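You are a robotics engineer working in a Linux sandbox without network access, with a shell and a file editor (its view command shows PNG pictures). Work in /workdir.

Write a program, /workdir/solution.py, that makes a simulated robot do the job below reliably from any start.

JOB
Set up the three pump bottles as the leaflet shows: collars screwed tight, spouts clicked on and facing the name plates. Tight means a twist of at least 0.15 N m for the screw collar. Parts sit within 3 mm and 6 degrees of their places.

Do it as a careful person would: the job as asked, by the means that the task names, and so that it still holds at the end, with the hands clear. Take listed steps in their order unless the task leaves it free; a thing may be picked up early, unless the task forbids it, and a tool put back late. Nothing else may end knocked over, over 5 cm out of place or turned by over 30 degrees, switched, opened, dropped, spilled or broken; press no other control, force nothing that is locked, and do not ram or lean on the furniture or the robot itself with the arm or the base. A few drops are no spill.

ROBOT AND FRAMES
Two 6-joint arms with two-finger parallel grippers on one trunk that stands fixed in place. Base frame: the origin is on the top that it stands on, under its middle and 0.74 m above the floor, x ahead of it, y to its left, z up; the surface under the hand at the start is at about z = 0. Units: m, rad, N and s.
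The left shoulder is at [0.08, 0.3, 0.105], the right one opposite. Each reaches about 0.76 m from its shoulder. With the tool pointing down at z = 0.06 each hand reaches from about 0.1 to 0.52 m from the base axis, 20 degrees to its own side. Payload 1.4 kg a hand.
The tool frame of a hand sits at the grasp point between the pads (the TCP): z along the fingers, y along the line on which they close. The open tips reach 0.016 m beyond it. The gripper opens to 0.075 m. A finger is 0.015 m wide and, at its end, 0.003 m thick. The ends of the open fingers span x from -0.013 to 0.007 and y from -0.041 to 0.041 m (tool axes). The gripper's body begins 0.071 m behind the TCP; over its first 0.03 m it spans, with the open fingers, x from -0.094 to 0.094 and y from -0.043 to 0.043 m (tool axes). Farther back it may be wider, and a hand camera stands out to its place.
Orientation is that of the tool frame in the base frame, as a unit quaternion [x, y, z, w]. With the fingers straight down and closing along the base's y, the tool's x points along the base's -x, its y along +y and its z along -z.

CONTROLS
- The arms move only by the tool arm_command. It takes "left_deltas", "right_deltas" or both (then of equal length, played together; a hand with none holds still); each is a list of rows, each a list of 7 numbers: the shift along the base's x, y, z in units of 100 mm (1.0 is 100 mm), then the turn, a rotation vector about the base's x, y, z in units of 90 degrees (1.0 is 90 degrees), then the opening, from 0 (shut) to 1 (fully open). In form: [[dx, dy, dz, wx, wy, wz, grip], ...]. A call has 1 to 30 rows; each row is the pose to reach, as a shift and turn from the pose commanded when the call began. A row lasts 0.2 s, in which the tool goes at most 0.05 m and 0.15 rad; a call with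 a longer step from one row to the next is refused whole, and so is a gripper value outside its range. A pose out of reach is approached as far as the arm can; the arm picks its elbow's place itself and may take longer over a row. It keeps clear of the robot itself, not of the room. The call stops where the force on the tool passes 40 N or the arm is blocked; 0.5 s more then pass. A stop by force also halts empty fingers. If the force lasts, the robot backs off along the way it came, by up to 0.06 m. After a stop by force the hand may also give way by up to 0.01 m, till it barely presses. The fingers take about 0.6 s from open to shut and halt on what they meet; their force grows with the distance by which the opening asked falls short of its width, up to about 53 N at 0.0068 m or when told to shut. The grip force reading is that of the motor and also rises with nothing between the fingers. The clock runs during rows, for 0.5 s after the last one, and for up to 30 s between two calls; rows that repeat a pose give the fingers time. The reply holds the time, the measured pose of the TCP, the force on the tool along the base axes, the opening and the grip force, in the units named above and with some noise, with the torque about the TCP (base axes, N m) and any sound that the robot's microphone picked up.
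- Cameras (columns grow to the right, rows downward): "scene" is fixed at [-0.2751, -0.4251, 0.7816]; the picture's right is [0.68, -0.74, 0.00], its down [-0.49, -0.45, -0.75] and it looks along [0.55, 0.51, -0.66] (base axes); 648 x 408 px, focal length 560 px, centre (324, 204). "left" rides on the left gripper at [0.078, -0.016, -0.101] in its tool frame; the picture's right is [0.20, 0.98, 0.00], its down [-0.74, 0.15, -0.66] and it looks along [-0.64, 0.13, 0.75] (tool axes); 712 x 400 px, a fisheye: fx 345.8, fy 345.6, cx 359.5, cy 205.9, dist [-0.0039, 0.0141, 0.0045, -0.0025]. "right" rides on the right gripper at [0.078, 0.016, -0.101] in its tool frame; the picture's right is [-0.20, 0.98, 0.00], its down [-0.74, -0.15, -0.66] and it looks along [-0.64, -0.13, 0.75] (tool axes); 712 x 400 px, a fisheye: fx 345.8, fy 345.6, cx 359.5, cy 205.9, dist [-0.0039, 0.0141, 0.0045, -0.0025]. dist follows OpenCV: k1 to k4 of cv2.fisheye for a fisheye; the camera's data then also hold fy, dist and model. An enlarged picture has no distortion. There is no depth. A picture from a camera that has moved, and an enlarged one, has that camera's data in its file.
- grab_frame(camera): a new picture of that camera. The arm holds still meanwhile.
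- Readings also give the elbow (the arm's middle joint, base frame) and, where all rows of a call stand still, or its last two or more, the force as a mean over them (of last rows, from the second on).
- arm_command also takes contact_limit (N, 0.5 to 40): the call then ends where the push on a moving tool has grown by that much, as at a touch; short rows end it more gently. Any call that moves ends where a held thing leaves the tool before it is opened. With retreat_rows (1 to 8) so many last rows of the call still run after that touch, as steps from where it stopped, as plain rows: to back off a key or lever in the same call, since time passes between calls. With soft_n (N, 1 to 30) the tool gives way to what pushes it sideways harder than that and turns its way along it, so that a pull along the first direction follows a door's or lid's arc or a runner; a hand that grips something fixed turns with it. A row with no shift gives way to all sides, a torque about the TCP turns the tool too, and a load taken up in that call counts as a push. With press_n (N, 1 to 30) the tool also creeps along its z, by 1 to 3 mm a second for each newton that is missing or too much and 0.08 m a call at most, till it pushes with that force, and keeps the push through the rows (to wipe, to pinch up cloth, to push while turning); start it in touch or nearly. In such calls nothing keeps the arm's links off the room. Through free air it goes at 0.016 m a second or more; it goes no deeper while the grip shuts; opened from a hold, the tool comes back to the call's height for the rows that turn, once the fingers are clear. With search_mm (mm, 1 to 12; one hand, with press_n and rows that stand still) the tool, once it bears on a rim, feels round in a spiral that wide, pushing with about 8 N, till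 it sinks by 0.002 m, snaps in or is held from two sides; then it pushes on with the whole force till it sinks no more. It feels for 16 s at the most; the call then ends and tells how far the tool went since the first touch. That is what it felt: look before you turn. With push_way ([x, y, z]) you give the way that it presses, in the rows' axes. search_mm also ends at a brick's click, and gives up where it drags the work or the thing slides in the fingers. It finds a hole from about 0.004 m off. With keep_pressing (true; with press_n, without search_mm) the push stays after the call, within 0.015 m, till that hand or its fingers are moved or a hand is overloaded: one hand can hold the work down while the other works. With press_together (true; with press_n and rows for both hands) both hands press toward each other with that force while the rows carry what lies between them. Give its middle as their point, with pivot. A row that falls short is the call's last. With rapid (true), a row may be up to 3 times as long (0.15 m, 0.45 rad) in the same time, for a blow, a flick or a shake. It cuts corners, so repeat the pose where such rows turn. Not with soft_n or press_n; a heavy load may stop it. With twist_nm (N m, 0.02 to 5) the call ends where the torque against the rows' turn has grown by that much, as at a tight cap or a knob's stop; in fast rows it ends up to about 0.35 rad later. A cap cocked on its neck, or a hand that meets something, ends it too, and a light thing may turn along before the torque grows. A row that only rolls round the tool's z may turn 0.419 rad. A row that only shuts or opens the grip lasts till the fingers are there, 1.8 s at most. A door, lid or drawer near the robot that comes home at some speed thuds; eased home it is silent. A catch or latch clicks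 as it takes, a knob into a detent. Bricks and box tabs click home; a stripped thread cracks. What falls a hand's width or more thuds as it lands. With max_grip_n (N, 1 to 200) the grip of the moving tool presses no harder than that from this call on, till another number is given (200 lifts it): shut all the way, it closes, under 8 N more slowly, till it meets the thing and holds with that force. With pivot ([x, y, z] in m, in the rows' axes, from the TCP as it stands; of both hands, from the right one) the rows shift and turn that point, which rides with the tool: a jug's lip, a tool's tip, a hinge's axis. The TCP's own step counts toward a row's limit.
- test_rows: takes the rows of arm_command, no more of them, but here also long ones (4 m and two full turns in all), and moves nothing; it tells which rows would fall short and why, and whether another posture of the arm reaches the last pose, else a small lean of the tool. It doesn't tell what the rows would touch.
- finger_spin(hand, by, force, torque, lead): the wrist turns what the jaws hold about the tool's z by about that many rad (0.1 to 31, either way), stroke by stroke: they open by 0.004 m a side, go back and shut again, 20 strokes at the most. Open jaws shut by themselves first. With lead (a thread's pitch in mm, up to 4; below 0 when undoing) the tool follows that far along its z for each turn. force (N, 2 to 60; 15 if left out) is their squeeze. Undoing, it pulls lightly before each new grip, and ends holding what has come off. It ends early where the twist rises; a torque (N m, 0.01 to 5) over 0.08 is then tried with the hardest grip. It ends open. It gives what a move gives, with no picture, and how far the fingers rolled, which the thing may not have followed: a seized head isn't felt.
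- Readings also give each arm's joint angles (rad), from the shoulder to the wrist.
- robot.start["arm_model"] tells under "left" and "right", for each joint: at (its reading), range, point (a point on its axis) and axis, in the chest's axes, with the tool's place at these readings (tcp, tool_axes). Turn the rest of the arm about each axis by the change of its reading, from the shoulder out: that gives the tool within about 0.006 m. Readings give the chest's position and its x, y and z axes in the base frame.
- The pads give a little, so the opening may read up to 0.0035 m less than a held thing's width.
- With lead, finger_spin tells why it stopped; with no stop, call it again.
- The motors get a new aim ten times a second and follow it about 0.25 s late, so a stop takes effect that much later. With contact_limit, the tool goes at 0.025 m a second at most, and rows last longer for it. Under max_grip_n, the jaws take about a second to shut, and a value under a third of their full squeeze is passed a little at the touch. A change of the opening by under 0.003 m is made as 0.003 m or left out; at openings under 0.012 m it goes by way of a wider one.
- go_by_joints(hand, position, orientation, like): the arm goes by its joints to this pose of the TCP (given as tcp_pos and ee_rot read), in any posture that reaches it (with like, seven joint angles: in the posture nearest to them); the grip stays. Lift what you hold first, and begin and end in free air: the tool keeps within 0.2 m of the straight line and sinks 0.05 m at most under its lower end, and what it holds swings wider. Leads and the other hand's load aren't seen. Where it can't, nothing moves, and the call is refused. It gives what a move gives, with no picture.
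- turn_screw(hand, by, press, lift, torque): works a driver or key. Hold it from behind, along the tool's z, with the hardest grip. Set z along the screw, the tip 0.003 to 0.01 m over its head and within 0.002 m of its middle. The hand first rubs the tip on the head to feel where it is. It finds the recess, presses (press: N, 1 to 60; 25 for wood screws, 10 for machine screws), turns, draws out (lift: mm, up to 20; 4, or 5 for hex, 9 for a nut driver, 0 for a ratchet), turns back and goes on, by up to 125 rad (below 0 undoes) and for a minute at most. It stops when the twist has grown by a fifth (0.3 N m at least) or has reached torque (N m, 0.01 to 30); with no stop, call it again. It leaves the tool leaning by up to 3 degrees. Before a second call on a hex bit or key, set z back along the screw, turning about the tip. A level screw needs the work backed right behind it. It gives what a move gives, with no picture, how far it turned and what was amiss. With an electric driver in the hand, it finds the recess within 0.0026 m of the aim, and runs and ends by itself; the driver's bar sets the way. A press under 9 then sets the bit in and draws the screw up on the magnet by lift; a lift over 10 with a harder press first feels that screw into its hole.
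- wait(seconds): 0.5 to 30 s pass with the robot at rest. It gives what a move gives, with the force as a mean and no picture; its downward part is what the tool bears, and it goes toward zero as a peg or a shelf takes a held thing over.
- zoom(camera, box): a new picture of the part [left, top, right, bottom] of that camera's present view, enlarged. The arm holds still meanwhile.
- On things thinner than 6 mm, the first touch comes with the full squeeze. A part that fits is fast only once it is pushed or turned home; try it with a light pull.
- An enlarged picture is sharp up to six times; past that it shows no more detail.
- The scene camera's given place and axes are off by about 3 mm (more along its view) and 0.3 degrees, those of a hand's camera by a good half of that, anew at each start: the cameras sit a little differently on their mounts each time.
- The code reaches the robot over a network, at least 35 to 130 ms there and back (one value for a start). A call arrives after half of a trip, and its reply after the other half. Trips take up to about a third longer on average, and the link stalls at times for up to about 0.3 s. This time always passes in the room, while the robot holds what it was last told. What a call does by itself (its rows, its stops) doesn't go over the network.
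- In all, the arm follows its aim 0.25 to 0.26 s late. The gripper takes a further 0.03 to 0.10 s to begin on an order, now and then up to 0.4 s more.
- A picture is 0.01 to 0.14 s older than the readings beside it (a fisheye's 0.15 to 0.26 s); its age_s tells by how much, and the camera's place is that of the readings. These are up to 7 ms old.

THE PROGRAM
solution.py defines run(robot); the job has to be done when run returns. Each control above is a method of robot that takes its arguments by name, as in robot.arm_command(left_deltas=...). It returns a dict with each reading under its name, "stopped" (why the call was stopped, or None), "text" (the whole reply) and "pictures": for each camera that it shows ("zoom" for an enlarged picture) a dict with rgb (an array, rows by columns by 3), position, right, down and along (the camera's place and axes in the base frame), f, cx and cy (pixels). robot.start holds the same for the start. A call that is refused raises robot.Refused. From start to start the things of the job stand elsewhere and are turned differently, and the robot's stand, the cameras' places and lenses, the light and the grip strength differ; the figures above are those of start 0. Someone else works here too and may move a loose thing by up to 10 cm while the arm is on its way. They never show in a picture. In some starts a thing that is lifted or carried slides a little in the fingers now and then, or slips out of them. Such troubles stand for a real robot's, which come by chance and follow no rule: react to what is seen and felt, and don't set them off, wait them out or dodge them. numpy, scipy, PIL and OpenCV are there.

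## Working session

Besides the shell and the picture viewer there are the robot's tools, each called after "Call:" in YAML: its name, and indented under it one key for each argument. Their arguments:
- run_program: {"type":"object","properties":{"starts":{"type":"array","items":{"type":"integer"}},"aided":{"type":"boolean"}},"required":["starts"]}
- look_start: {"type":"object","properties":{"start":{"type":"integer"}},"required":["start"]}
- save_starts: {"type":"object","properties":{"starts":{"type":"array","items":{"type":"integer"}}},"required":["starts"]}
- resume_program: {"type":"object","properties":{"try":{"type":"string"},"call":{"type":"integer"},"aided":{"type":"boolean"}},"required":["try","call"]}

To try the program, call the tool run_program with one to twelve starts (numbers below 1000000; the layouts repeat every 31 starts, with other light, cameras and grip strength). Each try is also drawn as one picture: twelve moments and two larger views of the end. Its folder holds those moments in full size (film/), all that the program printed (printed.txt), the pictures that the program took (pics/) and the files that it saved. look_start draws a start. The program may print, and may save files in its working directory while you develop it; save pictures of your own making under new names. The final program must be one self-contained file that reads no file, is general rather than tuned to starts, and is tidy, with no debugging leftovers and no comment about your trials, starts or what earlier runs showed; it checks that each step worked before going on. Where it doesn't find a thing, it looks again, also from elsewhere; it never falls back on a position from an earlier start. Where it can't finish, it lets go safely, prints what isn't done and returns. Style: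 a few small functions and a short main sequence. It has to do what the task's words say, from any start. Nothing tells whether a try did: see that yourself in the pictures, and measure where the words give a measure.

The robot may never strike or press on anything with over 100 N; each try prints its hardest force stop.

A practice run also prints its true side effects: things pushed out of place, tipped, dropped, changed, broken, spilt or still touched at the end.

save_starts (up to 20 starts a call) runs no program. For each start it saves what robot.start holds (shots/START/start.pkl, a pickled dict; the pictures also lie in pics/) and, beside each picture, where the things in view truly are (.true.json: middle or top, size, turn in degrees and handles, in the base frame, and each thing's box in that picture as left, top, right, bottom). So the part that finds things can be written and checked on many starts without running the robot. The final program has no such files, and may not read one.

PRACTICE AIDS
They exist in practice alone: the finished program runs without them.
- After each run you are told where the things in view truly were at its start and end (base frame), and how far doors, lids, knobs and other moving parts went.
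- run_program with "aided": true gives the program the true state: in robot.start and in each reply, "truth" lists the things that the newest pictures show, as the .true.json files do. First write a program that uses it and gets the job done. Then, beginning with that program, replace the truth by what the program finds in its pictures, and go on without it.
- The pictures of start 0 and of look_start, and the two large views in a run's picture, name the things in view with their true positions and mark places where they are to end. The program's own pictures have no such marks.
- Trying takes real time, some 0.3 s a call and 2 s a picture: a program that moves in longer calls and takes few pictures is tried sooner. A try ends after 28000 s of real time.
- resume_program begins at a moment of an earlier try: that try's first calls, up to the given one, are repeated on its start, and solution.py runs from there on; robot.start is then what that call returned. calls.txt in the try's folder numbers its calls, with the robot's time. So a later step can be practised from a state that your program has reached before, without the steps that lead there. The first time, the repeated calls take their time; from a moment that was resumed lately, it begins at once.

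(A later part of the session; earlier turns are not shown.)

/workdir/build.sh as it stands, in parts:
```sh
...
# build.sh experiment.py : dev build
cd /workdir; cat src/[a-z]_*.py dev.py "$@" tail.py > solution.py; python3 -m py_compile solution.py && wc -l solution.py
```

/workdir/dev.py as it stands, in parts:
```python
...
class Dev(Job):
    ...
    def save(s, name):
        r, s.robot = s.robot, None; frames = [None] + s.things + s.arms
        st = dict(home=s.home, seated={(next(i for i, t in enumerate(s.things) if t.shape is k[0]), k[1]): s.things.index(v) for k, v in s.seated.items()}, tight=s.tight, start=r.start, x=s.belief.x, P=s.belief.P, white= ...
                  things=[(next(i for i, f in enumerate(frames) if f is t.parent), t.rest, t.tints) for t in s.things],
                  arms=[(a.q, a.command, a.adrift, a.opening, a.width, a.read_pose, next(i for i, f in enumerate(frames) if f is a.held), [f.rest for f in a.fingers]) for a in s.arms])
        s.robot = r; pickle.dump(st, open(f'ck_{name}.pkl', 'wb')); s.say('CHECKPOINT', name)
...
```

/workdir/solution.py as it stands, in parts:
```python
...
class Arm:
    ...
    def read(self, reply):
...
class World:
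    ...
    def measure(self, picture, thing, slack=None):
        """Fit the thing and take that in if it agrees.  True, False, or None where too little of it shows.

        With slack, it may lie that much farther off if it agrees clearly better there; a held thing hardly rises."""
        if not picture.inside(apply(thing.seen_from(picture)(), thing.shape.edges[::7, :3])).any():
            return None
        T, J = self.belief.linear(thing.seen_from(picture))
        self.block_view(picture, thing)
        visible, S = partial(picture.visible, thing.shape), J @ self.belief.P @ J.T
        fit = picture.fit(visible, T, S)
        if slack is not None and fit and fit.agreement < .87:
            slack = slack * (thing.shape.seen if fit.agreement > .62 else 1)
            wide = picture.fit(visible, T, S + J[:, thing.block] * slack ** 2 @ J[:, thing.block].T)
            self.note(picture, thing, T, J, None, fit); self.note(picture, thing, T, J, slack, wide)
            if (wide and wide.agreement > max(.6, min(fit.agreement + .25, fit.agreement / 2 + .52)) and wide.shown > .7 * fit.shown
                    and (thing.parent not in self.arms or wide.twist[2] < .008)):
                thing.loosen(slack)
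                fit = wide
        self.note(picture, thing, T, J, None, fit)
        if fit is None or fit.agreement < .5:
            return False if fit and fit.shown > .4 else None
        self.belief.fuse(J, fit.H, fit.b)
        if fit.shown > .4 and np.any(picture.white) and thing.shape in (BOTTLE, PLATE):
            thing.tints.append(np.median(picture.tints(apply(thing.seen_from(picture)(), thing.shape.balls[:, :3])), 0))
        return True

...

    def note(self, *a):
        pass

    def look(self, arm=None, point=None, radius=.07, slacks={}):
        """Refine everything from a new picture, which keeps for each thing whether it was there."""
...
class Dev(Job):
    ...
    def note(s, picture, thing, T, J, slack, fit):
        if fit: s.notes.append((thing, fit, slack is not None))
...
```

```bash
cd /workdir; cat src/a_geometry.py src/b_shapes.py
```

```text
"""Set up three pump bottles in their tray, in the leaflet's order.

The arms are soft and their readings are off by degrees, so the program keeps one Kalman filter over
the cameras, the arms' errors and every part.  It is fed by fitting the parts' edges to pictures.
"""
import collections
import contextlib
import copy
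import itertools
from functools import partial

import cv2
import numpy as np
from scipy.ndimage import minimum_filter1d
from scipy.spatial.transform import Rotation

MM, DEG = 1e-3, np.pi / 180
inv, norm = np.linalg.inv, np.linalg.norm


# ---------------------------------------------------------------- poses (4 x 4, or stacks of them)

def pose(shift=(0, 0, 0), turn=(0, 0, 0)):
    shift, turn = np.broadcast_arrays(np.array(shift, float), np.array(turn, float))
    T = np.zeros(shift.shape[:-1] + (4, 4))
    T[..., :3, :3] = Rotation.from_rotvec(turn.reshape(-1, 3).copy()).as_matrix().reshape(T[..., :3, :3].shape)
    T[..., :3, 3], T[..., 3, 3] = shift, 1
    return T


def at(x=0, y=0, z=0, yaw=0):
    x, y, z, yaw = np.broadcast_arrays(x, y, z, yaw)
    return pose(np.stack([x, y, z], -1), yaw[..., None] * [0, 0, 1])


def moved(d):
    return pose(d[..., :3], d[..., 3:])


def twist(T):
    turn = Rotation.from_matrix(T[..., :3, :3].reshape(-1, 3, 3)).as_rotvec()
    return np.concatenate([T[..., :3, 3], turn.reshape(T.shape[:-2] + (3,))], -1)


def raised(T, height):
    return at(z=height) @ T


def line(poses):
    """Closely spaced poses on the straight lines through these."""
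    return np.vstack([a @ moved(np.linspace(0, 1, 16)[:, None] * twist(inv(a) @ b)) for a, b in zip(poses, poses[1:])])


def resampled(rows, lengths, fractions):
    """The polyline through the rows, whose pieces have these lengths, at fractions of its whole length."""
    marks = np.r_[0, np.cumsum(lengths + 1e-9)]
    return np.array([np.interp(fractions * marks[-1], marks, column) for column in rows.T]).T


def apply(T, points):
    return points @ T[..., :3, :3].swapaxes(-1, -2) + T[..., None, :3, 3]


def placed(T, balls):
    centres = apply(T, balls[:, :3])
    return np.concatenate([centres, np.broadcast_to(balls[:, 3:], centres.shape[:-1] + (1,))], -1)


def lattice(region, step, z=0):
    return np.array(list(itertools.product(*[np.arange(low, high, step) for low, high in zip(*region)], [z])))


def unit(v):
    return v / np.maximum(norm(v, axis=-1, keepdims=True), 1e-12)


def heading(T):
    return np.arctan2(T[..., 1, 0], T[..., 0, 0])


def is_upright(T, degrees=25):
    return T[2, 2] > np.cos(degrees * DEG)


def pointing(yaw, tilt):
    """Tool orientation: fingers down, tilted up toward the direction yaw."""
    return at(yaw=yaw) @ pose(turn=(np.pi - np.asarray(tilt))[..., None] * [0, 1, 0])


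def doubt(xy=0, z=0, tilt=0, yaw=0):
    """Standard deviations of a pose, from mm and degrees."""
    return np.array([xy * MM, xy * MM, z * MM, tilt * DEG, tilt * DEG, yaw * DEG])


# ---------------------------------------------------------------- shapes (sizes in mm)

def ring(a, b, r, z, steps):
    """Outline of an a x b rectangle with corner radius r."""
    corners = np.repeat([[1, 1], [-1, 1], [-1, -1], [1, -1]], steps + 1, 0) * [a / 2 - r, b / 2 - r]
    angle = (np.arange(4)[:, None] + np.linspace(0, 1, steps + 1)).ravel() * np.pi / 2
    return np.c_[corners + r * np.c_[np.cos(angle), np.sin(angle)], np.full(len(angle), z)]


def loft(rings, kinds, place=np.eye(4), step=3):
    """Edge points of the surface through the rings: position, direction, both face normals, sharpness.

    An inner ring is of kind s (sharp), o (seen only as an outline) or - (never seen)."""
    V = apply(place, np.array(rings, float) * MM)
    W = np.roll(V, -1, 1)
    N = unit(np.cross(W[1:] - V[:-1], V[1:] - W[:-1]))
    lines = [(V[i + 1, j], W[i + 1, j], N[i, j], N[i + 1, j], kind == 's')
             for i, kind in enumerate(kinds) if kind != '-' for j in range(V.shape[1])]
    lines += [(V[i, j], V[i + 1, j], N[i, j - 1], N[i, j], N[i, j - 1] @ N[i, j] < .5)
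              for i, j in np.ndindex(N.shape[:2]) if abs(N[i, j - 1] @ N[i, j]) < .99999]
    return np.array([[*(a + (b - a) * (k + .5) / n), *unit(b - a), *n1, *n2, sharp]
                     for a, b, n1, n2, sharp in lines
                     for n in [max(1, round(norm(b - a) / MM / step))] for k in range(n)])


def lathe(profile, kinds, place=np.eye(4), step=3):
    angle = np.arange(40) * np.pi / 20
    return loft([np.c_[np.cos(angle), np.sin(angle), np.ones(40)] * [max(r, .01), max(r, .01), z]
                 for r, z in profile], kinds, place, step)


def block(a, b, height, place=np.eye(4), step=3):
    sizes = (.01, .01, 0), (a, b, 0), (a, b, height), (.01, .01, height)
    return loft([ring(a, b, 0, z, 0) for a, b, z in sizes], 'ss', place, step)


def rim(a, b, r, place):
    edges = loft([ring(a + 2, b + 2, r + 1, 0, 2), ring(a, b, r, 0, 2), ring(a, b, r, -1, 2)], 's', place, 4)
    return edges[edges[:, 12] > 0]


def prism(a, b, r, bottom, top, x=0, y=0):
    """A solid with rounded upright edges: its centre's pose and [half sizes, radius]."""
    return at(x * MM, y * MM, (bottom + top) / 2 * MM), np.array([a / 2, b / 2, (top - bottom) / 2, r]) * MM


def drum(r, bottom, top):
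    return prism(2 * r, 2 * r, r, bottom, top)


def finger_edges(side):
    rings = [[[6.5, y, z], [x, inner + (y - inner) * taper, z], [x, inner, z], [6.5, inner, z]]
             for z, x, y, inner, taper in FINGER]
    edges = loft(rings + [np.mean(rings[-1], 0) + np.array(rings[-1]) * [.01, .01, 0]], '--o', step=1.5)
    return edges[edges[:, 2] > -.05] * [1, side, 1, 1, side, 1, 1, side, 1, 1, side, 1, 0]


def turned(T, edges):
    """The edges in the frame in which their own has the pose T."""
    vectors = edges[:, 3:12].reshape(-1, 3) @ T[:3, :3].T
    return np.c_[apply(T, edges[:, :3]), vectors.reshape(-1, 9), edges[:, 12]]


def hidden(eye, points, solids, grow):
    """Which points lie in or behind one of the solids."""
    covered = np.zeros(len(points), bool)
    for place, size in solids:
        near, far = apply(inv(place), eye[None])[0], apply(inv(place), points)
        reach = np.abs(FACES) @ (size[:3] - [size[3], size[3], 0]) + size[3] * (FACES[:, 2] == 0) + grow
        slope = (far - near) @ FACES.T + 1e-12
        cut = (reach - FACES @ near) / slope
        covered |= np.where(slope < 0, cut, 0).max(1) < np.where(slope > 0, cut, 1).min(1)
    return covered


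def gaps(balls, solids):
    """How far each sphere [x, y, z, radius] is from the nearest solid."""
    gap, centres = np.ones(balls.shape[:-1]), balls[..., :3].reshape(-1, 3)
    low, high = centres.min(0), centres.max(0)
    for place, (a, b, c, r) in solids:
        if norm(place[:3, 3] - place[:3, 3].clip(low, high)) > norm([a, b, c]) + .07:
            continue
        x, y, z = abs(place[:3, :3].T @ (centres - place[:3, 3]).T) - np.c_[[a - r, b - r, c]]
        flat = np.hypot(np.maximum(x, 0), np.maximum(y, 0)) + np.minimum(np.maximum(x, y), 0) - r
        distance = np.hypot(np.maximum(flat, 0), np.maximum(z, 0)) + np.minimum(np.maximum(flat, z), 0)
        gap = np.minimum(gap, distance.reshape(gap.shape) - balls[..., 3])
    return gap


LOOSE, FALLEN = doubt(3, 1, .3, 4), doubt(7, 7, 7, 10)


class Shape:
    """Edges for the cameras, solids for the planner, and the yaws (degrees) to try when searching."""
    seen, step, loose, upright, fallen = 1, 3 * MM, np.diag(LOOSE ** 2), True, None

    def __init__(self, edges, solids, middle=(0, 0, 0), yaws=(0,)):
        self.edges, self.solids, self.middle = np.vstack(edges), solids, np.array(middle) * MM
        self.radius = norm(self.edges[:, :3] - self.middle, axis=1).max()
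        self.rests, self.centre, self.outlines = at(yaw=np.array(yaws) * DEG), np.eye(4), {}
        self.balls = np.vstack([self.filled(*solid) for solid in solids] + [np.zeros((0, 4))])

    @staticmethod
    def filled(place, size):
        r = max(size[:3].min(), size[:3].max() / 6)
        spans = [np.linspace(r - half, half - r, int(half / r + .7)) if half > 1.3 * r else [0] for half in size[:3]]
        centres = apply(place, np.array(list(itertools.product(*spans))))
        return np.c_[centres, np.full(len(centres), r)]

    def facing(self, eye):
        """The edges that show from there: sharp ones and outlines."""
        view = eye - self.edges[:, :3]
        first, second = (view * self.edges[:, 6:9]).sum(1) > 0, (view * self.edges[:, 9:12]).sum(1) > 0
        edges = self.edges[np.where(self.edges[:, 12] > 0, first | second, first ^ second)]
        return edges[~hidden(eye, edges[:, :3], self.solids, -.6 * MM)]

    def outline(self, eye):
        """Ninety of the edges that show from about there."""
        side = tuple((8 * unit(eye - self.middle)).round())
        if side not in self.outlines:
            edges = self.facing(eye)
            self.outlines[side] = edges[np.linspace(0, len(edges) - 1, 90).astype(int)]
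        return self.outlines[side]

    def tipped(self, yaw, tilt, roll=0):
        """The shape's pose when it is turned so and touches the table, with its middle over the origin."""
        T = at(yaw=yaw) @ pose(turn=np.asarray(tilt)[..., None] * [0, 1, 0]) @ at(yaw=roll) @ pose(-self.middle)
        return raised(T, -apply(T, self.edges[:, :3])[..., 2].min(-1))

    def tumbled(self, tilts, rolls):
        """A copy that is sought at these tilts and rolls (degrees), on the table and on the tray."""
        shape = copy.copy(self)
        yaw, tilt, roll = np.array(list(itertools.product(range(0, 360, 15), tilts, rolls))).T
        rests, pivot = self.tipped(yaw * DEG, tilt * DEG, roll * DEG), pose(self.middle)
        shape.rests = np.vstack([rests, raised(rests[(roll == 0) & (tilt < 100)], .03)])
        spread = twist(pivot @ moved(1e-3 * np.diag(FALLEN)) @ inv(pivot)) / 1e-3
        shape.step, shape.loose, shape.upright = 5 * MM, spread.T @ spread, False
        return shape


class Part(Shape):
    """A shape that is handled: the grip is at a height over its foot, that deep beyond the TCP.

    The hand aims as if the part stood with the lean, and lifts it by the rise.  What its camera can't tell
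    of the held part's pose is not seen, and taken to stay as it was gripped."""

    def __init__(self, *shape, height, depth, width, force, sides, symmetric, slack=18, rise=45,
                 lean=(0, 0, 0), seen=1):
        super().__init__(*shape)
        self.width, self.gape, self.rise = width * MM, (width + slack) * MM, rise * MM
        self.centre, self.force, self.symmetric, self.seen = at(z=height * MM), force, symmetric, np.array(seen)
        self.round = symmetric and len(sides) > 4
        self.turns = at(yaw=np.array(sides if symmetric else [0]) * DEG)
        self.lean = self.centre @ pose(turn=np.array(lean) * DEG) @ inv(self.centre)
        grasps = self.centre @ pointing(np.array(sides) * DEG, np.r_[TILTS, STEEP][:, None])
        self.grasps = np.vstack([grasps @ at(z=-depth * MM), raised(grasps[len(TILTS):], -.028) @ at(z=-.008)])


# The hand's tilts against a part's axis.  The steep ones are for what lies, and also grip nearer to its foot.
TILTS = np.array([-45, -30, -15, 0, 10, 20, 30, 36, 42, 47, 52, 60, 75]) * DEG
STEEP = np.array([-135, -120, -105, -90, -75, -60, -52, 90, 105, 120, 135]) * DEG
SIDES = np.arange(16) * np.pi / 8
FACES = np.vstack([np.c_[np.cos(SIDES), np.sin(SIDES), np.zeros(16)], [[0, 0, 1], [0, 0, -1]]])
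FINGER = (-58, -69, 26.6, 3.5, .6), (-35, -49, 17, 2.4, .6), (-12, -30, 7.6, 1.3, .6), (14.6, -5.4, 2.8, 0, 1)
TRAY_TOP = 33.7
POCKETS = {'blue': 75, 'cream': 0, 'red': -75}
TRAY = Shape([block(100, 230, TRAY_TOP, step=4)]
             + [rim(a, b, r, at(x * MM, y * MM, TRAY_TOP * MM)) for y in POCKETS.values()
                for a, b, r, x in ((52.2, 52.2, 4, 14), (5.4, 45.6, 1.5, -37))],
             [prism(100, 230, 0, 0, TRAY_TOP)], (0, 0, 30), range(-9, 10, 3))
RACK = Shape([block(180, 88, 18, at(y=-.0185), 6), block(180, 40, 98, at(y=.0425), 6)],
             [prism(180, 85, 0, 0, 18, y=-20), prism(180, 36, 0, 0, 98, y=44.5)], (0, 0, 18), range(-30, 31, 3))
RACK_HOLES, RACK_SLOTS = at([-.062, 0, .062], .0424, .01), at([-.062, 0, .062], -.0297, .008)
BOTTLE = Part([loft([ring(49 - 2 * d, 49 - 2 * d, 5.6 - d, z, 4) for d, z in
                     ((3, 0), (1, 0), (0, 1.5), (0, 86.5), (1, 88), (3, 88))], 'oooo', step=4),
               lathe([(11.4, 91), (11.4, 103), (10.4, 104), (8, 104), (8, 103.5)], 'oos')],
              [prism(49, 49, 5.6, 0, 88), drum(11.4, 88, 104)], (0, 0, 60), range(0, 90, 10),
              height=72, depth=0, width=49, force=40, sides=range(0, 360, 90), symmetric=True)
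PUMP = Part([lathe([(0, 0), (2.4, 0), (2.4, 52), (7, 62), (7, 88), (11.2, 88), (11.2, 90), (6.9, 90), (6.9, 104),
                    (4, 104), (4, 123.2), (3.2, 124), (0, 124)], 'o-o-os-s-oo')],
            [drum(2.4, 0, 62), drum(6.9, 62, 104), drum(11.2, 88, 90), drum(4, 104, 124)], (0, 0, 95),
            height=100.5, depth=10, width=13.8, force=40, sides=range(0, 360, 15), symmetric=True, rise=100)
COLLAR = Part([lathe([(0, 0), (15.7, 0), (15.7, 15.9), (14.9, 16.7), (7.3, 16.7), (7.3, 16.2)], 'ooss')],
              [drum(15.7, 0, 16.7)], (0, 0, 10),
              height=11, depth=10, width=31.4, force=25, sides=range(0, 360, 15), symmetric=True)
NOZZLE = pose((0, 0, .0171), (0, 90 * DEG, 0))
SPOUT = Part([lathe([(0, 0), (9, 0), (9, 11.8), (12.5, 11.8), (12.5, 21.5), (11.6, 22.4), (0, 22.4)], 'o-oos'),
              lathe([(3.1, 13.5), (3.1, 33)], '', NOZZLE, 1),
              lathe([(3, 1), (2.9, 8), (0, 8)], 'o', pose((.034, 0, .0171), (0, 125 * DEG, 0)), 1)],
             [drum(9, 0, 11.8), drum(12.5, 11.8, 22.4), (NOZZLE @ at(z=.025), np.array([3.1, 3.1, 13, 3.1]) * MM)],
             (0, 0, 16), range(0, 360, 10), height=16, depth=10, width=25, force=40,
             sides=(-30, -15, 0, 15, 30, 150, 165, 180, 195, 210), symmetric=False)
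PLATE = Part([block(4, 43.8, 31.8)], [prism(4, 43.8, 0, 0, 31.8)], (0, 0, 20),
             height=27, depth=10, width=43.8, force=30, sides=(0,), symmetric=False, slack=10,
             lean=(6, 0, 3), seen=(1, 1, 1, 1, 0, 1))
BOTTLE.fallen = BOTTLE.tumbled((0, 20, 45, 70, 90, 110, 128, 150, 180), (0, 30, 60))
PUMP.fallen = PUMP.tumbled((68, 84, 100), [0])
LEAN = pose((0, 0, .006), (0, 30 * DEG, 0))
LEAFLET = Shape([block(.1, w, h, LEAN @ at(0, y * MM, z * MM), 12) for w, h, y, z in
                 ((420, 297, 0, 0), (200, 257, 100, 8), (200, 257, 0, 8), (400, 129, 0, 8), (90, 40, -150, 42))],
                [(LEAN @ at(.021, 0, .145), np.array([.02, .21, .152, 0]))], (60, 0, 100), np.arange(-6, 7, 1.5))
POLE = [drum(51, 0, 40), drum(36, 40, 95), (pose((-.078, 0, .31), (0, -18 * DEG, 0)), np.array([.02, .02, .26, .02]))]
FOOT = [prism(72, 220, 0, 0, 40)]
# Beside the tray's part of the table stand the things of other jobs, on the left with their leaflet.
NEIGHBOURS = [prism(340, 800, 0, 0, 70, 30, 733), prism(500, 800, 0, 0, 45, -50, -850),
              (at(.2, .68) @ LEAFLET.solids[0][0], LEAFLET.solids[0][1])]
TABLE = np.array([[-.37, -.41], [.27, .45]])
```

```bash
cd /workdir; cat > final.sh <<'EOF'
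#!/bin/bash
# final build: the sources without the note hooks
cd /workdir
python3 - <<'PY'
import glob, re
text = ''.join(open(f).read() for f in sorted(glob.glob('src/[a-z]_*.py')))
text = text.replace("    def note(self, *a):\n        pass\n\n", '')
text = ''.join(l for l in text.splitlines(True) if not l.strip().startswith('self.note('))
text = re.sub(r'\n+(# -{20,})', r'\n\n\n\1', text)
open('solution.py', 'w').write(text.rstrip('\n') + '\n')
PY
python3 -m py_compile solution.py && wc -l solution.py; grep -n 'note\|truth\|open(\|pickle' solution.py; python3 -m pyflakes solution.py 2>/dev/null
EOF
chmod +x final.sh; ./final.sh; cp solution.py old/final_048.py
```

```text
1680 solution.py
439:        """Take note of what may hide things."""
```

Call:
run_program:
  starts: [96,47]

```text
start 96: the program ran to its end; ended at 986 s after 523 calls; force stops 0; side effects: none; picture: runs/048_start96/film.png
truly, at the start (base frame, m): blue square bottle middle [0.403, -0.308, 0.052], turned -173.0 degrees; white pump middle [0.447, 0.108, 0.072], turned 95.0 degrees; blue name plate middle [0.391, 0.031, 0.024], turned -85.0 degrees; cream square bottle middle [0.448, -0.205, 0.052], turned 34.0 degrees; white pump middle [0.385, 0.103, 0.072], turned 95.0 degrees; cream name plate middle [0.329, 0.026, 0.024], turned -85.0 degrees; red square bottle middle [0.263, -0.406, 0.052], turned 90.0 degrees; white pump middle [0.323, 0.098, 0.072], turned 95.0 degrees; red name plate middle [0.453, 0.037, 0.024], turned -85.0 degrees; screw collar middle [0.226, -0.006, 0.008], turned 1.0 degrees; pump spout middle [0.079, 0.128, 0.011], turned -174.0 degrees; screw collar middle [0.253, 0.084, 0.008], turned 37.0 degrees; pump spout middle [0.21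, -0.183, 0.011], turned -170.0 degrees; screw collar middle [0.158, -0.006, 0.008], turned 158.0 degrees; pump spout middle [0.15, -0.189, 0.011], turned 13.0 degrees; small hair roller middle [0.363, 0.278, 0.031], turned 90.0 degrees
truly, at the end (base frame, m): blue square bottle middle [0.354, -0.065, 0.06], turned -92.0 degrees; white pump middle [0.354, -0.065, 0.086], turned 85.0 degrees; blue name plate middle [0.391, 0.032, 0.024], turned -86.0 degrees; cream square bottle middle [0.183, -0.159, 0.031], turned 12.0 degrees; white pump middle [0.158, -0.164, 0.034], turned 90.0 degrees; cream name plate middle [0.329, 0.027, 0.024], turned -86.0 degrees; red square bottle middle [0.353, -0.216, 0.06], turned 0.0 degrees; white pump middle [0.353, -0.216, 0.086], turned 42.0 degrees; red name plate middle [0.453, 0.037, 0.024], turned -86.0 degrees; screw collar middle [0.136, -0.168, 0.036], turned -78.0 degrees; screw collar middle [0.354, -0.065, 0.109], turned 12.0 degrees; pump spout middle [0.095, -0.178, 0.027], turned -78.0 degrees; screw collar middle [0.353, -0.216, 0.109], turned 79.0 degrees; pump spout middle [0.339, -0.217, 0.149], turned -87.0 degrees; bottle caddy middle [0.34, -0.14, 0.017], turned -90.0 degrees; roller heater middle [0.335, 0.53, 0.045], turned -90.0 degrees
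Trouble: the spout does not click on
Trouble: something is in the way
Trouble: arm_command was refused: row 1 steps farther than a row can; nothing moved
Trouble: arm_command was refused: row 1 steps farther than a row can; nothing moved
Trouble: arm_command was refused: row 1 steps farther than a row can; nothing moved
Trouble: arm_command was refused: row 1 steps farther than a row can; nothing moved
Trouble: arm_command was refused: row 1 steps farther than a row can; nothing moved
Trouble: arm_command was refused: row 1 steps farther than a row can; nothing moved
Giving up: arm_command was refused: row 1 steps farther than a row can; nothing moved
Trouble: the spout has slipped
Trouble: arm_command was refused: row 1 steps farther than a row can; nothing moved
Trouble: arm_command was refused: row 1 steps farther than a row can; nothing moved
Trouble: arm_command was refused: row 1 steps farther than a row can; nothing moved
Trouble: arm_command was refused: row 1 steps farther than a row can; nothing moved
Trouble: arm_command was refused: row 1 steps farther than a row can; nothing moved
Trouble: arm_command was refused: row 1 steps farther than a row can; nothing moved
Trouble: arm_command was refused: row 1 steps farther than a row can; nothing moved
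Not done: spout (blue), spout (cream), name plate (blue), name plate (cream), name plate (red)

start 47: the program ran to its end; ended at 1305 s after 697 calls; force stops 0; side effects: none; picture: runs/048_start47/film.png
truly, at the start (base frame, m): blue square bottle middle [0.2, -0.208, 0.052], turned -135.0 degrees; white pump middle [0.458, 0.34, 0.072], turned 90.0 degrees; blue name plate middle [0.396, 0.268, 0.024], turned -90.0 degrees; cream square bottle middle [0.321, -0.11, 0.052], turned -103.0 degrees; white pump middle [0.396, 0.34, 0.072], turned 90.0 degrees; cream name plate middle [0.334, 0.268, 0.024], turned -90.0 degrees; red square bottle middle [0.464, -0.018, 0.052], turned 98.0 degrees; white pump middle [0.334, 0.34, 0.072], turned 90.0 degrees; red name plate middle [0.458, 0.268, 0.024], turned -90.0 degrees; screw collar middle [0.169, 0.047, 0.008], turned 41.0 degrees; pump spout middle [0.148, 0.142, 0.011], turned -140.0 degrees; screw collar middle [0.431, 0.114, 0.008], turned -160.0 degrees; pump spout middle [0.241, -0.041, 0.011], turned -54.0 degrees; screw collar middle [0.249, 0.163, 0.008], turned -116.0 degrees; pump spout middle [0.494, 0.143, 0.011], turned -12.0 degrees; drying rack middle [0.396, 0.297, 0.049], turned 90.0 degrees
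truly, at the end (base frame, m): blue square bottle middle [0.354, 0.135, 0.06], turned 178.0 degrees; white pump middle [0.354, -0.015, 0.086], turned 40.0 degrees; blue name plate middle [0.303, 0.134, 0.038], turned -91.0 degrees; cream square bottle middle [0.354, 0.06, 0.06], turned -2.0 degrees; cream name plate middle [0.304, 0.061, 0.038], turned -90.0 degrees; red square bottle middle [0.354, -0.015, 0.06], turned 178.0 degrees; white pump middle [0.354, 0.135, 0.086], turned 43.0 degrees; red name plate middle [0.303, -0.015, 0.038], turned -90.0 degrees; screw collar middle [0.354, 0.06, 0.109], turned 18.0 degrees; pump spout middle [0.34, -0.015, 0.149], turned -90.0 degrees; screw collar middle [0.354, -0.015, 0.109], turned -51.0 degrees; pump spout middle [0.339, 0.135, 0.149], turned -90.0 degrees; screw collar middle [0.354, 0.135, 0.109], turned -106.0 degrees; pump spout middle [0.339, 0.059, 0.149], turned -89.0 degrees; large hair roller middle [0.235, 0.545, 0.031], turned 90.0 degrees; small hair roller middle [0.235, 0.478, 0.031], turned 90.0 degrees
The three pump bottles are set up.
```

```bash
cd /workdir; ls runs/048_start96 | head; ls runs/048_start96/pics | tail -40 | tr '\n' ' '; tail -70 runs/048_start96/calls.txt | cut -c1-220
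```

```text
calls.txt
film
film.png
pics
printed.txt
solution.py
507_right.json 507_right.png 508_zoom.json 508_zoom.png 510_zoom.json 510_zoom.png 511_zoom.json 511_zoom.png 515_zoom.json 515_zoom.png 517_zoom.json 517_zoom.png 526_right.json 526_right.png 528_right.json 528_right.png 529_zoom.json 529_zoom.png 531_right.json 531_right.png 533_right.json 533_right.png 536_zoom.json 536_zoom.png 538_right.json 538_right.png 539_zoom.json 539_zoom.png 541_zoom.json 541_zoom.png 542_zoom.json 542_zoom.png 544_zoom.json 544_zoom.png 546_zoom.json 546_zoom.png 556_zoom.json 556_zoom.png 564_zoom.json 564_zoom.png 441 846.5 s arm_command
442 847.9 s arm_command
443 848.8 s arm_command
444 851.4 s arm_command
445 851.5 s grab_frame
446 854.6 s arm_command
447 861.1 s arm_command
448 861.2 s grab_frame
449 862.0 s zoom
450 862.7 s zoom
451 865.2 s arm_command
452 865.2 s grab_frame
453 867.4 s arm_command
454 869.8 s arm_command
455 869.8 s zoom
456 875.0 s arm_command
457 878.9 s arm_command
458 879.0 s grab_frame
459 879.9 s zoom
460 882.5 s arm_command
461 882.6 s zoom
462 883.0 s zoom
463 885.5 s arm_command
464 887.0 s arm_command
465 888.6 s arm_command
466 888.6 s zoom
467 891.5 s arm_command
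468 891.6 s zoom
469 894.3 s arm_command
470 896.1 s arm_command
471 897.8 s arm_command
472 899.6 s arm_command
473 901.0 s arm_command
474 902.0 s arm_command
475 904.3 s arm_command
476 904.4 s grab_frame
477 911.5 s arm_command
478 911.5 s grab_frame
479 912.4 s zoom
480 914.9 s arm_command
481 915.0 s grab_frame
482 917.4 s arm_command
483 917.4 s grab_frame
484 919.6 s arm_command
485 922.0 s arm_command
486 922.0 s zoom
487 929.8 s arm_command
488 929.9 s grab_frame
489 931.0 s zoom
490 933.9 s arm_command
491 934.0 s zoom
492 934.4 s zoom
493 936.8 s arm_command
494 936.8 s zoom
495 940.0 s arm_command
496 940.0 s zoom
497 942.6 s arm_command
498 944.4 s arm_command
499 946.2 s arm_command
500 947.9 s arm_command
501 949.7 s arm_command
502 951.5 s arm_command
503 952.8 s arm_command
504 955.2 s arm_command
505 962.6 s zoom
506 969.7 s arm_command
507 970.7 s zoom
508 982.4 s arm_command
509 983.7 s arm_command
510 986.1 s arm_command
```

View /workdir/runs/048_start96/film.png

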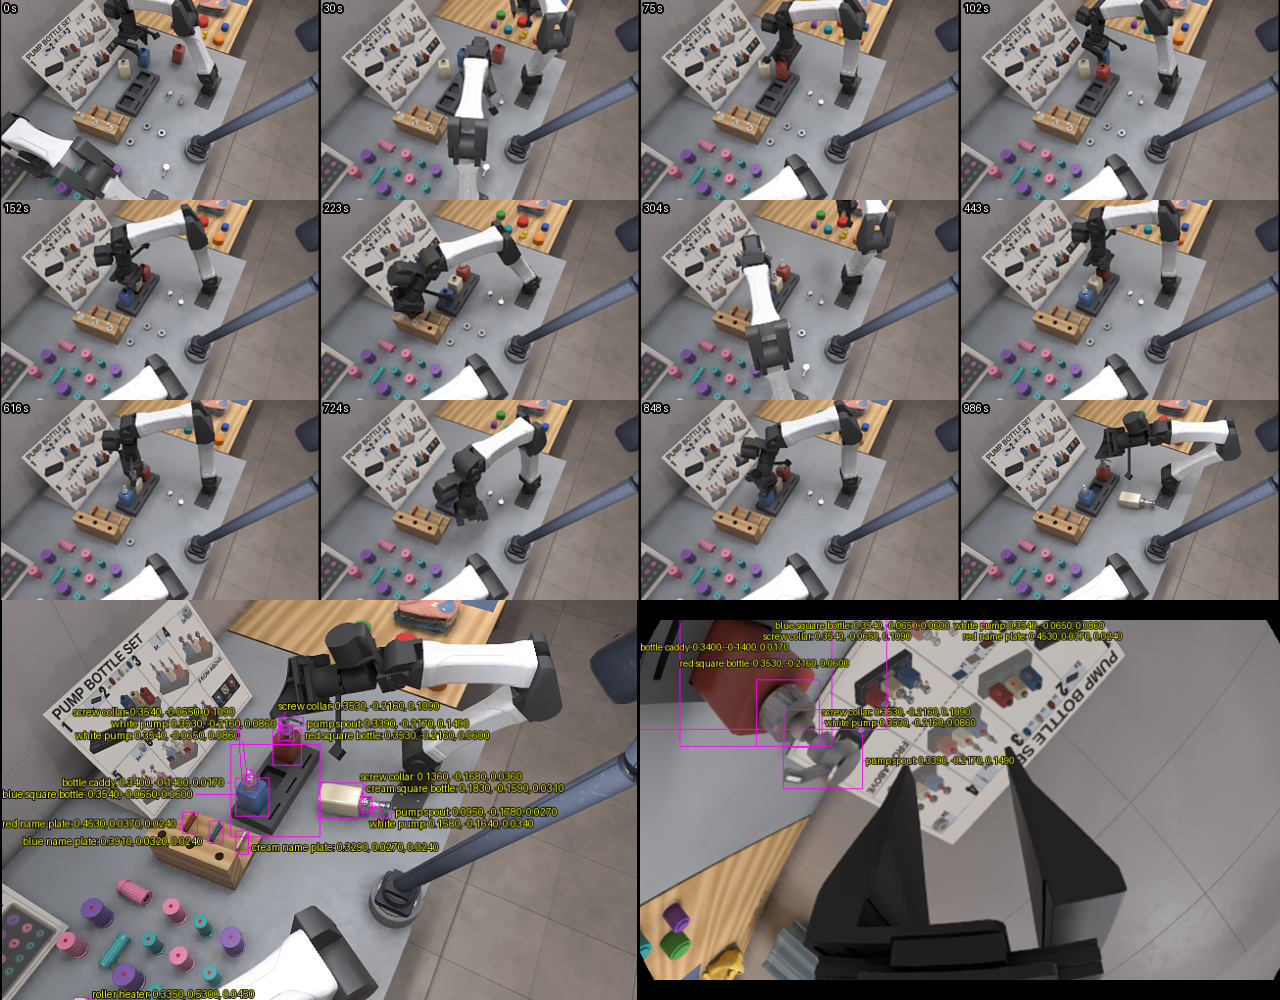

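```bash
cd /workdir; cat runs/04[15]_*/printed.txt | grep '^   \[' | sed 's/^ *\[[0-9]* //; s/[0-9.]\+/N/g' | cut -c1-170 | sort | uniq -c | sort -rn | head -30; grep -h -B4 -A3 'snap' runs/045_start6*/printed.txt | cut -c1-170 | head -60
```

```text
     69 arm_command] heard: snap
      2 arm_command] right hand out of reach, approached as far as the arm can: row N (row N: the arm would meet the robot's body; short by N m and N rad)
      2 arm_command] right hand out of reach, approached as far as the arm can: row N (row N: the arm can't take that pose from this posture; short by N m and N rad)
      1 arm_command] stopped in row N (right hand): the held thing left the tool; the commanded pose is now the measured one
 544 1024.8   entered [-0.   1.5 -8.8 -1.  -2.2 -0.8] | TRUE [340. 134. 151.] foot 139 yaw -90 tilt 1 est [349. 142.]
 545 1027.4   press 10 lag [ 0.1  2.2  1.8  2.1 -0.6  0.2] F [ 1. -1.  9.] w 24.6
 546 1029.1   press 15 lag [-0.1  3.2  2.9  3.2 -1.6  0.1] F [-1.  1. 12.] w 24.6
 547 1030.9   press 20 lag [ 0.2  4.3  4.1  4.  -1.7  0.5] F [ 1. -1. 19.] w 24.6
   [548 arm_command] heard: snap
 548 1032.6   press 25 lag [-0.1  5.4  4.4  5.3 -2.6  0.2] F [-1.  0. 20.] w 24.6
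 552   look l w [0.1 0.1 0.2 0.1 0.  0.1] tr77 fi88 fi94 tr94 ra83 ~ra83 ra83 bo80 bo96 bo97 pu92 pu75 pu89 co75 co73 co76 sp73 sp75 ~sp75 sp75 na96
 552 1037.3   SITS spout [-0.2  0.9 -0.5  0.1 -0.4 -0.4] | TRUE [339. 134. 149.] foot 138 yaw -90 tilt 0 est [349. 143.]
--
 574   look l z [0.3 0.2 0.1 0.  0.  0.1] fi87 fi84 tr100 bo91 bo87 bo79 pu36? pu24? pu29? co85 co81 co82 sp91 sp79
 574 1077.6   entered [-0.8  1.  -7.8 -1.9 -1.4 -0.8] | TRUE [340.  59. 152.] foot 140 yaw -90 tilt 2 est [350.  67.]
 575 1080.3   press 10 lag [ 0.   2.4  1.9  3.3 -1.6  0.2] F [ 1. -1.  8.] w 24.8
 576 1082.0   press 15 lag [-0.   3.6  3.3  4.6 -3.   0.2] F [-1.  1. 12.] w 24.8
   [577 arm_command] heard: snap
 577 1083.8   press 20 lag [ 0.1  5.   4.1  6.6 -4.1  0.4] F [ 0.  1. 17.] w 24.8
 581   look l w [-0.   0.2  0.2  0.  -0.  -0. ] tr78? fi87 fi96 ra86 ~ra95 ra95 bo86 bo88 pu77 pu67 pu57 co77 co79 co87 sp78 ~sp76 sp78 sp84 na95 na89
 581 1088.5   SITS spout [-0.3  0.8 -0.3  0.  -0.3 -0.2] | TRUE [339.  59. 149.] foot 138 yaw -90 tilt 0 est [349.  67.]
--
 623   look l z [-0.2 -0.1 -0.1  0.  -0.  -0. ] fi90 fi87 tr100 bo85 bo87 pu67 pu20? co86 co93 sp82 sp94
 623 1192.6   entered [-0.4  1.  -6.6 -1.5 -0.9 -0.6] | TRUE [339. -16. 153.] foot 141 yaw -90 tilt 2 est [351.  -6.]
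 624 1195.0   press 10 lag [ 0.2  2.5  2.1  4.3 -1.   0.2] F [-2.  2.  5.] w 24.6
 625 1196.8   press 15 lag [ 0.   4.3  3.2  6.4 -1.9  0.5] F [-1.  1. 13.] w 24.6
   [626 arm_command] heard: snap
 626 1198.5   press 20 lag [-0.1  5.5  4.5  8.5 -2.8  0.3] F [ 1. -1. 18.] w 24.6
 630   look l w [ 0.2 -0.1  0.3 -0.1  0.1  0. ] tr80? fi88 fi96 bo92 bo91 bo100 pu74 pu88 pu47? co78 co84 co87 sp84 sp67 ~sp74 sp67 sp89
 630 1203.2   SITS spout [-0.3  0.9 -0.2  0.1 -0.3  0.1] | TRUE [339. -15. 149.] foot 138 yaw -90 tilt 0 est [351.  -5.]
--
 462   look r z [0.1 0.1 0.2 0.  0.1 0. ] fi87 fi88 tr100 ra100 bo100 bo93 pu61 pu71 co95 co83 co93 sp89 na98
 462  893.9   entered [-0.4 -0.4 -7.5  0.7 -1.9  1. ] | TRUE [ 340. -215.  152.] foot 140 yaw -90 tilt 1 est [ 348. -216.]
 463  896.7   press 10 lag [-0.   1.7  1.9  2.7  0.3 -0.1] F [ 1. -0.  9.] w 24.5
 464  898.5   press 15 lag [ 0.   3.   2.9  4.   0.6 -0.2] F [ 1. -0. 14.] w 24.5
   [465 arm_command] heard: snap
 465  900.2   press 20 lag [ 0.1  3.6  4.1  5.   0.8 -0. ] F [-1. -0. 17.] w 24.5
 469   look r w [ 0.3 -0.6 -0.4 -0.  -0.1  0.1] tr80 fi93 fi83 tr96 ra91 bo95 bo97 bo94 pu47? pu85 pu77 co69 co78 co71 sp74 ~sp74 sp74 na92 na70
 469  904.8   SITS spout [-0.6 -0.3 -0.3  0.1 -0.4  0.4] | TRUE [ 340. -215.  149.] foot 138 yaw -90 tilt 0 est [ 348. -216.]
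--
 487  937.7   entered [-1.4  0.  -8.7  1.6 -1.5  1.4] | TRUE [ 341. -140.  151.] foot 139 yaw -88 tilt 1 est [ 350. -141.]
 488  940.7   press 10 lag [-0.3  2.   2.   2.4  0.2 -0.2] F [ 0. -1.  8.] w 24.6
 489  942.5   press 15 lag [-0.1  3.3  2.8  3.9  0.1 -0.1] F [ 1.  0. 14.] w 24.6
 490  944.2   press 20 lag [ 0.1  4.4  3.9  5.   0.1 -0.3] F [-2. -1. 17.] w 24.6
   [491 arm_command] heard: snap
 491  946.0   press 25 lag [-0.1  5.3  4.6  6.3  0.2 -0.3] F [-0. -0. 22.] w 24.6
 495   look r w [ 0.2  0.1 -0.2  0.  -0.  -0. ] tr75 fi95 fi87 tr79 ~tr80 tr79 ra78 ~ra78 ra78 bo90 bo91 bo90 pu48? pu89 co67 co75 co76 sp76 sp70 ~sp69 sp70 na88 na82 na6
 495  950.8   SITS spout [-0.8 -0.1  0.1  0.  -0.3  0.9] | TRUE [ 340. -141.  149.] foot 138 yaw -88 tilt 0 est [ 349. -141.]
--
 528   look l z [-0.2  0.8 -0.1 -0.  -0.  -0.1] fi89 fi88 tr78 ra100 bo95 bo88 pu19? pu9? co86 co81 co92 sp91 sp84 na100 na100
 528 1012.7   entered [-0.4  0.9 -5.6 -0.7 -1.9 -0. ] | TRUE [340. -65. 154.] foot 142 yaw -90 tilt 1 est [351. -67.]
 529 1015.4   press 10 lag [-0.   2.5  2.1  3.6 -0.8  0.1] F [-4.  5.  3.] w 24.6
 530 1017.2   press 15 lag [-0.2  4.6  3.1  5.4 -1.4  0.1] F [-2.  3. 11.] w 24.6
   [531 arm_command] heard: snap
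 531 1018.9   press 20 lag [-0.1  6.1  4.1  7.2 -1.8  0.3] F [-1.  1. 18.] w 24.6
 535   look l w [ 0.2 -0.2 -0.1  0.1 -0.1  0. ] tr80 fi88 fi85 tr100 ra100 bo97 bo93 bo90 pu61 pu38? pu43? co79 co75 co75 sp80 ~sp81 sp80 sp85 sp85 na98
 535 1023.6   SITS spout [-0.8  0.5 -0.5  0.1 -0.6 -0. ] | TRUE [340. -65. 149.] foot 138 yaw -90 tilt 0 est [351. -67.]
--
 537   look r z [ 0.2 -0.5  0.2  0.   0.   0. ] fi90 fi87 tr97 bo95 bo96 pu37? pu55 co89 co77 co67 sp84 ~sp83 sp84 sp65
 537 1013.2   entered [-1.2 -0.7 -8.2  1.7 -1.9  0.1] | TRUE [ 340. -115.  151.] foot 140 yaw -91 tilt 1 est [ 352. -113.]
 538 1016.1   press 10 lag [-0.   2.1  1.7  2.   0.2 -0.1] F [ 0. -0.  7.] w 24.6
 539 1018.0   press 15 lag [ 0.1  3.2  3.   2.7  0.3 -0.1] F [ 2.  1. 14.] w 24.6
   [540 arm_command] heard: snap
 540 1019.8   press 20 lag [ 0.   4.4  3.8  3.8  0.3 -0.2] F [ 0.  0. 18.] w 24.6
```

```bash
cd /workdir; tail -16 runs/048_start96/calls.txt; python3 - <<'EOF'
from PIL import Image
import glob
fs=[f'runs/048_start96/pics/{n}' for n in ['536_zoom.png','538_right.png','539_zoom.png','541_zoom.png','542_zoom.png','544_zoom.png','546_zoom.png','556_zoom.png','564_zoom.png']]
ims=[Image.open(f).convert('RGB') for f in fs]
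ims=[i.resize((int(i.width*330/i.height),330)) for i in ims]
W=1500; x=y=0; out=Image.new('RGB',(W,990))
for i in ims:
    if x+i.width>W: x=0;y+=330
    out.paste(i,(x,y)); x+=i.width
out.save('/tmp/a.png')
EOF
```

```text
495 940.0 s arm_command
496 940.0 s zoom
497 942.6 s arm_command
498 944.4 s arm_command
499 946.2 s arm_command
500 947.9 s arm_command
501 949.7 s arm_command
502 951.5 s arm_command
503 952.8 s arm_command
504 955.2 s arm_command
505 962.6 s zoom
506 969.7 s arm_command
507 970.7 s zoom
508 982.4 s arm_command
509 983.7 s arm_command
510 986.1 s arm_command
```

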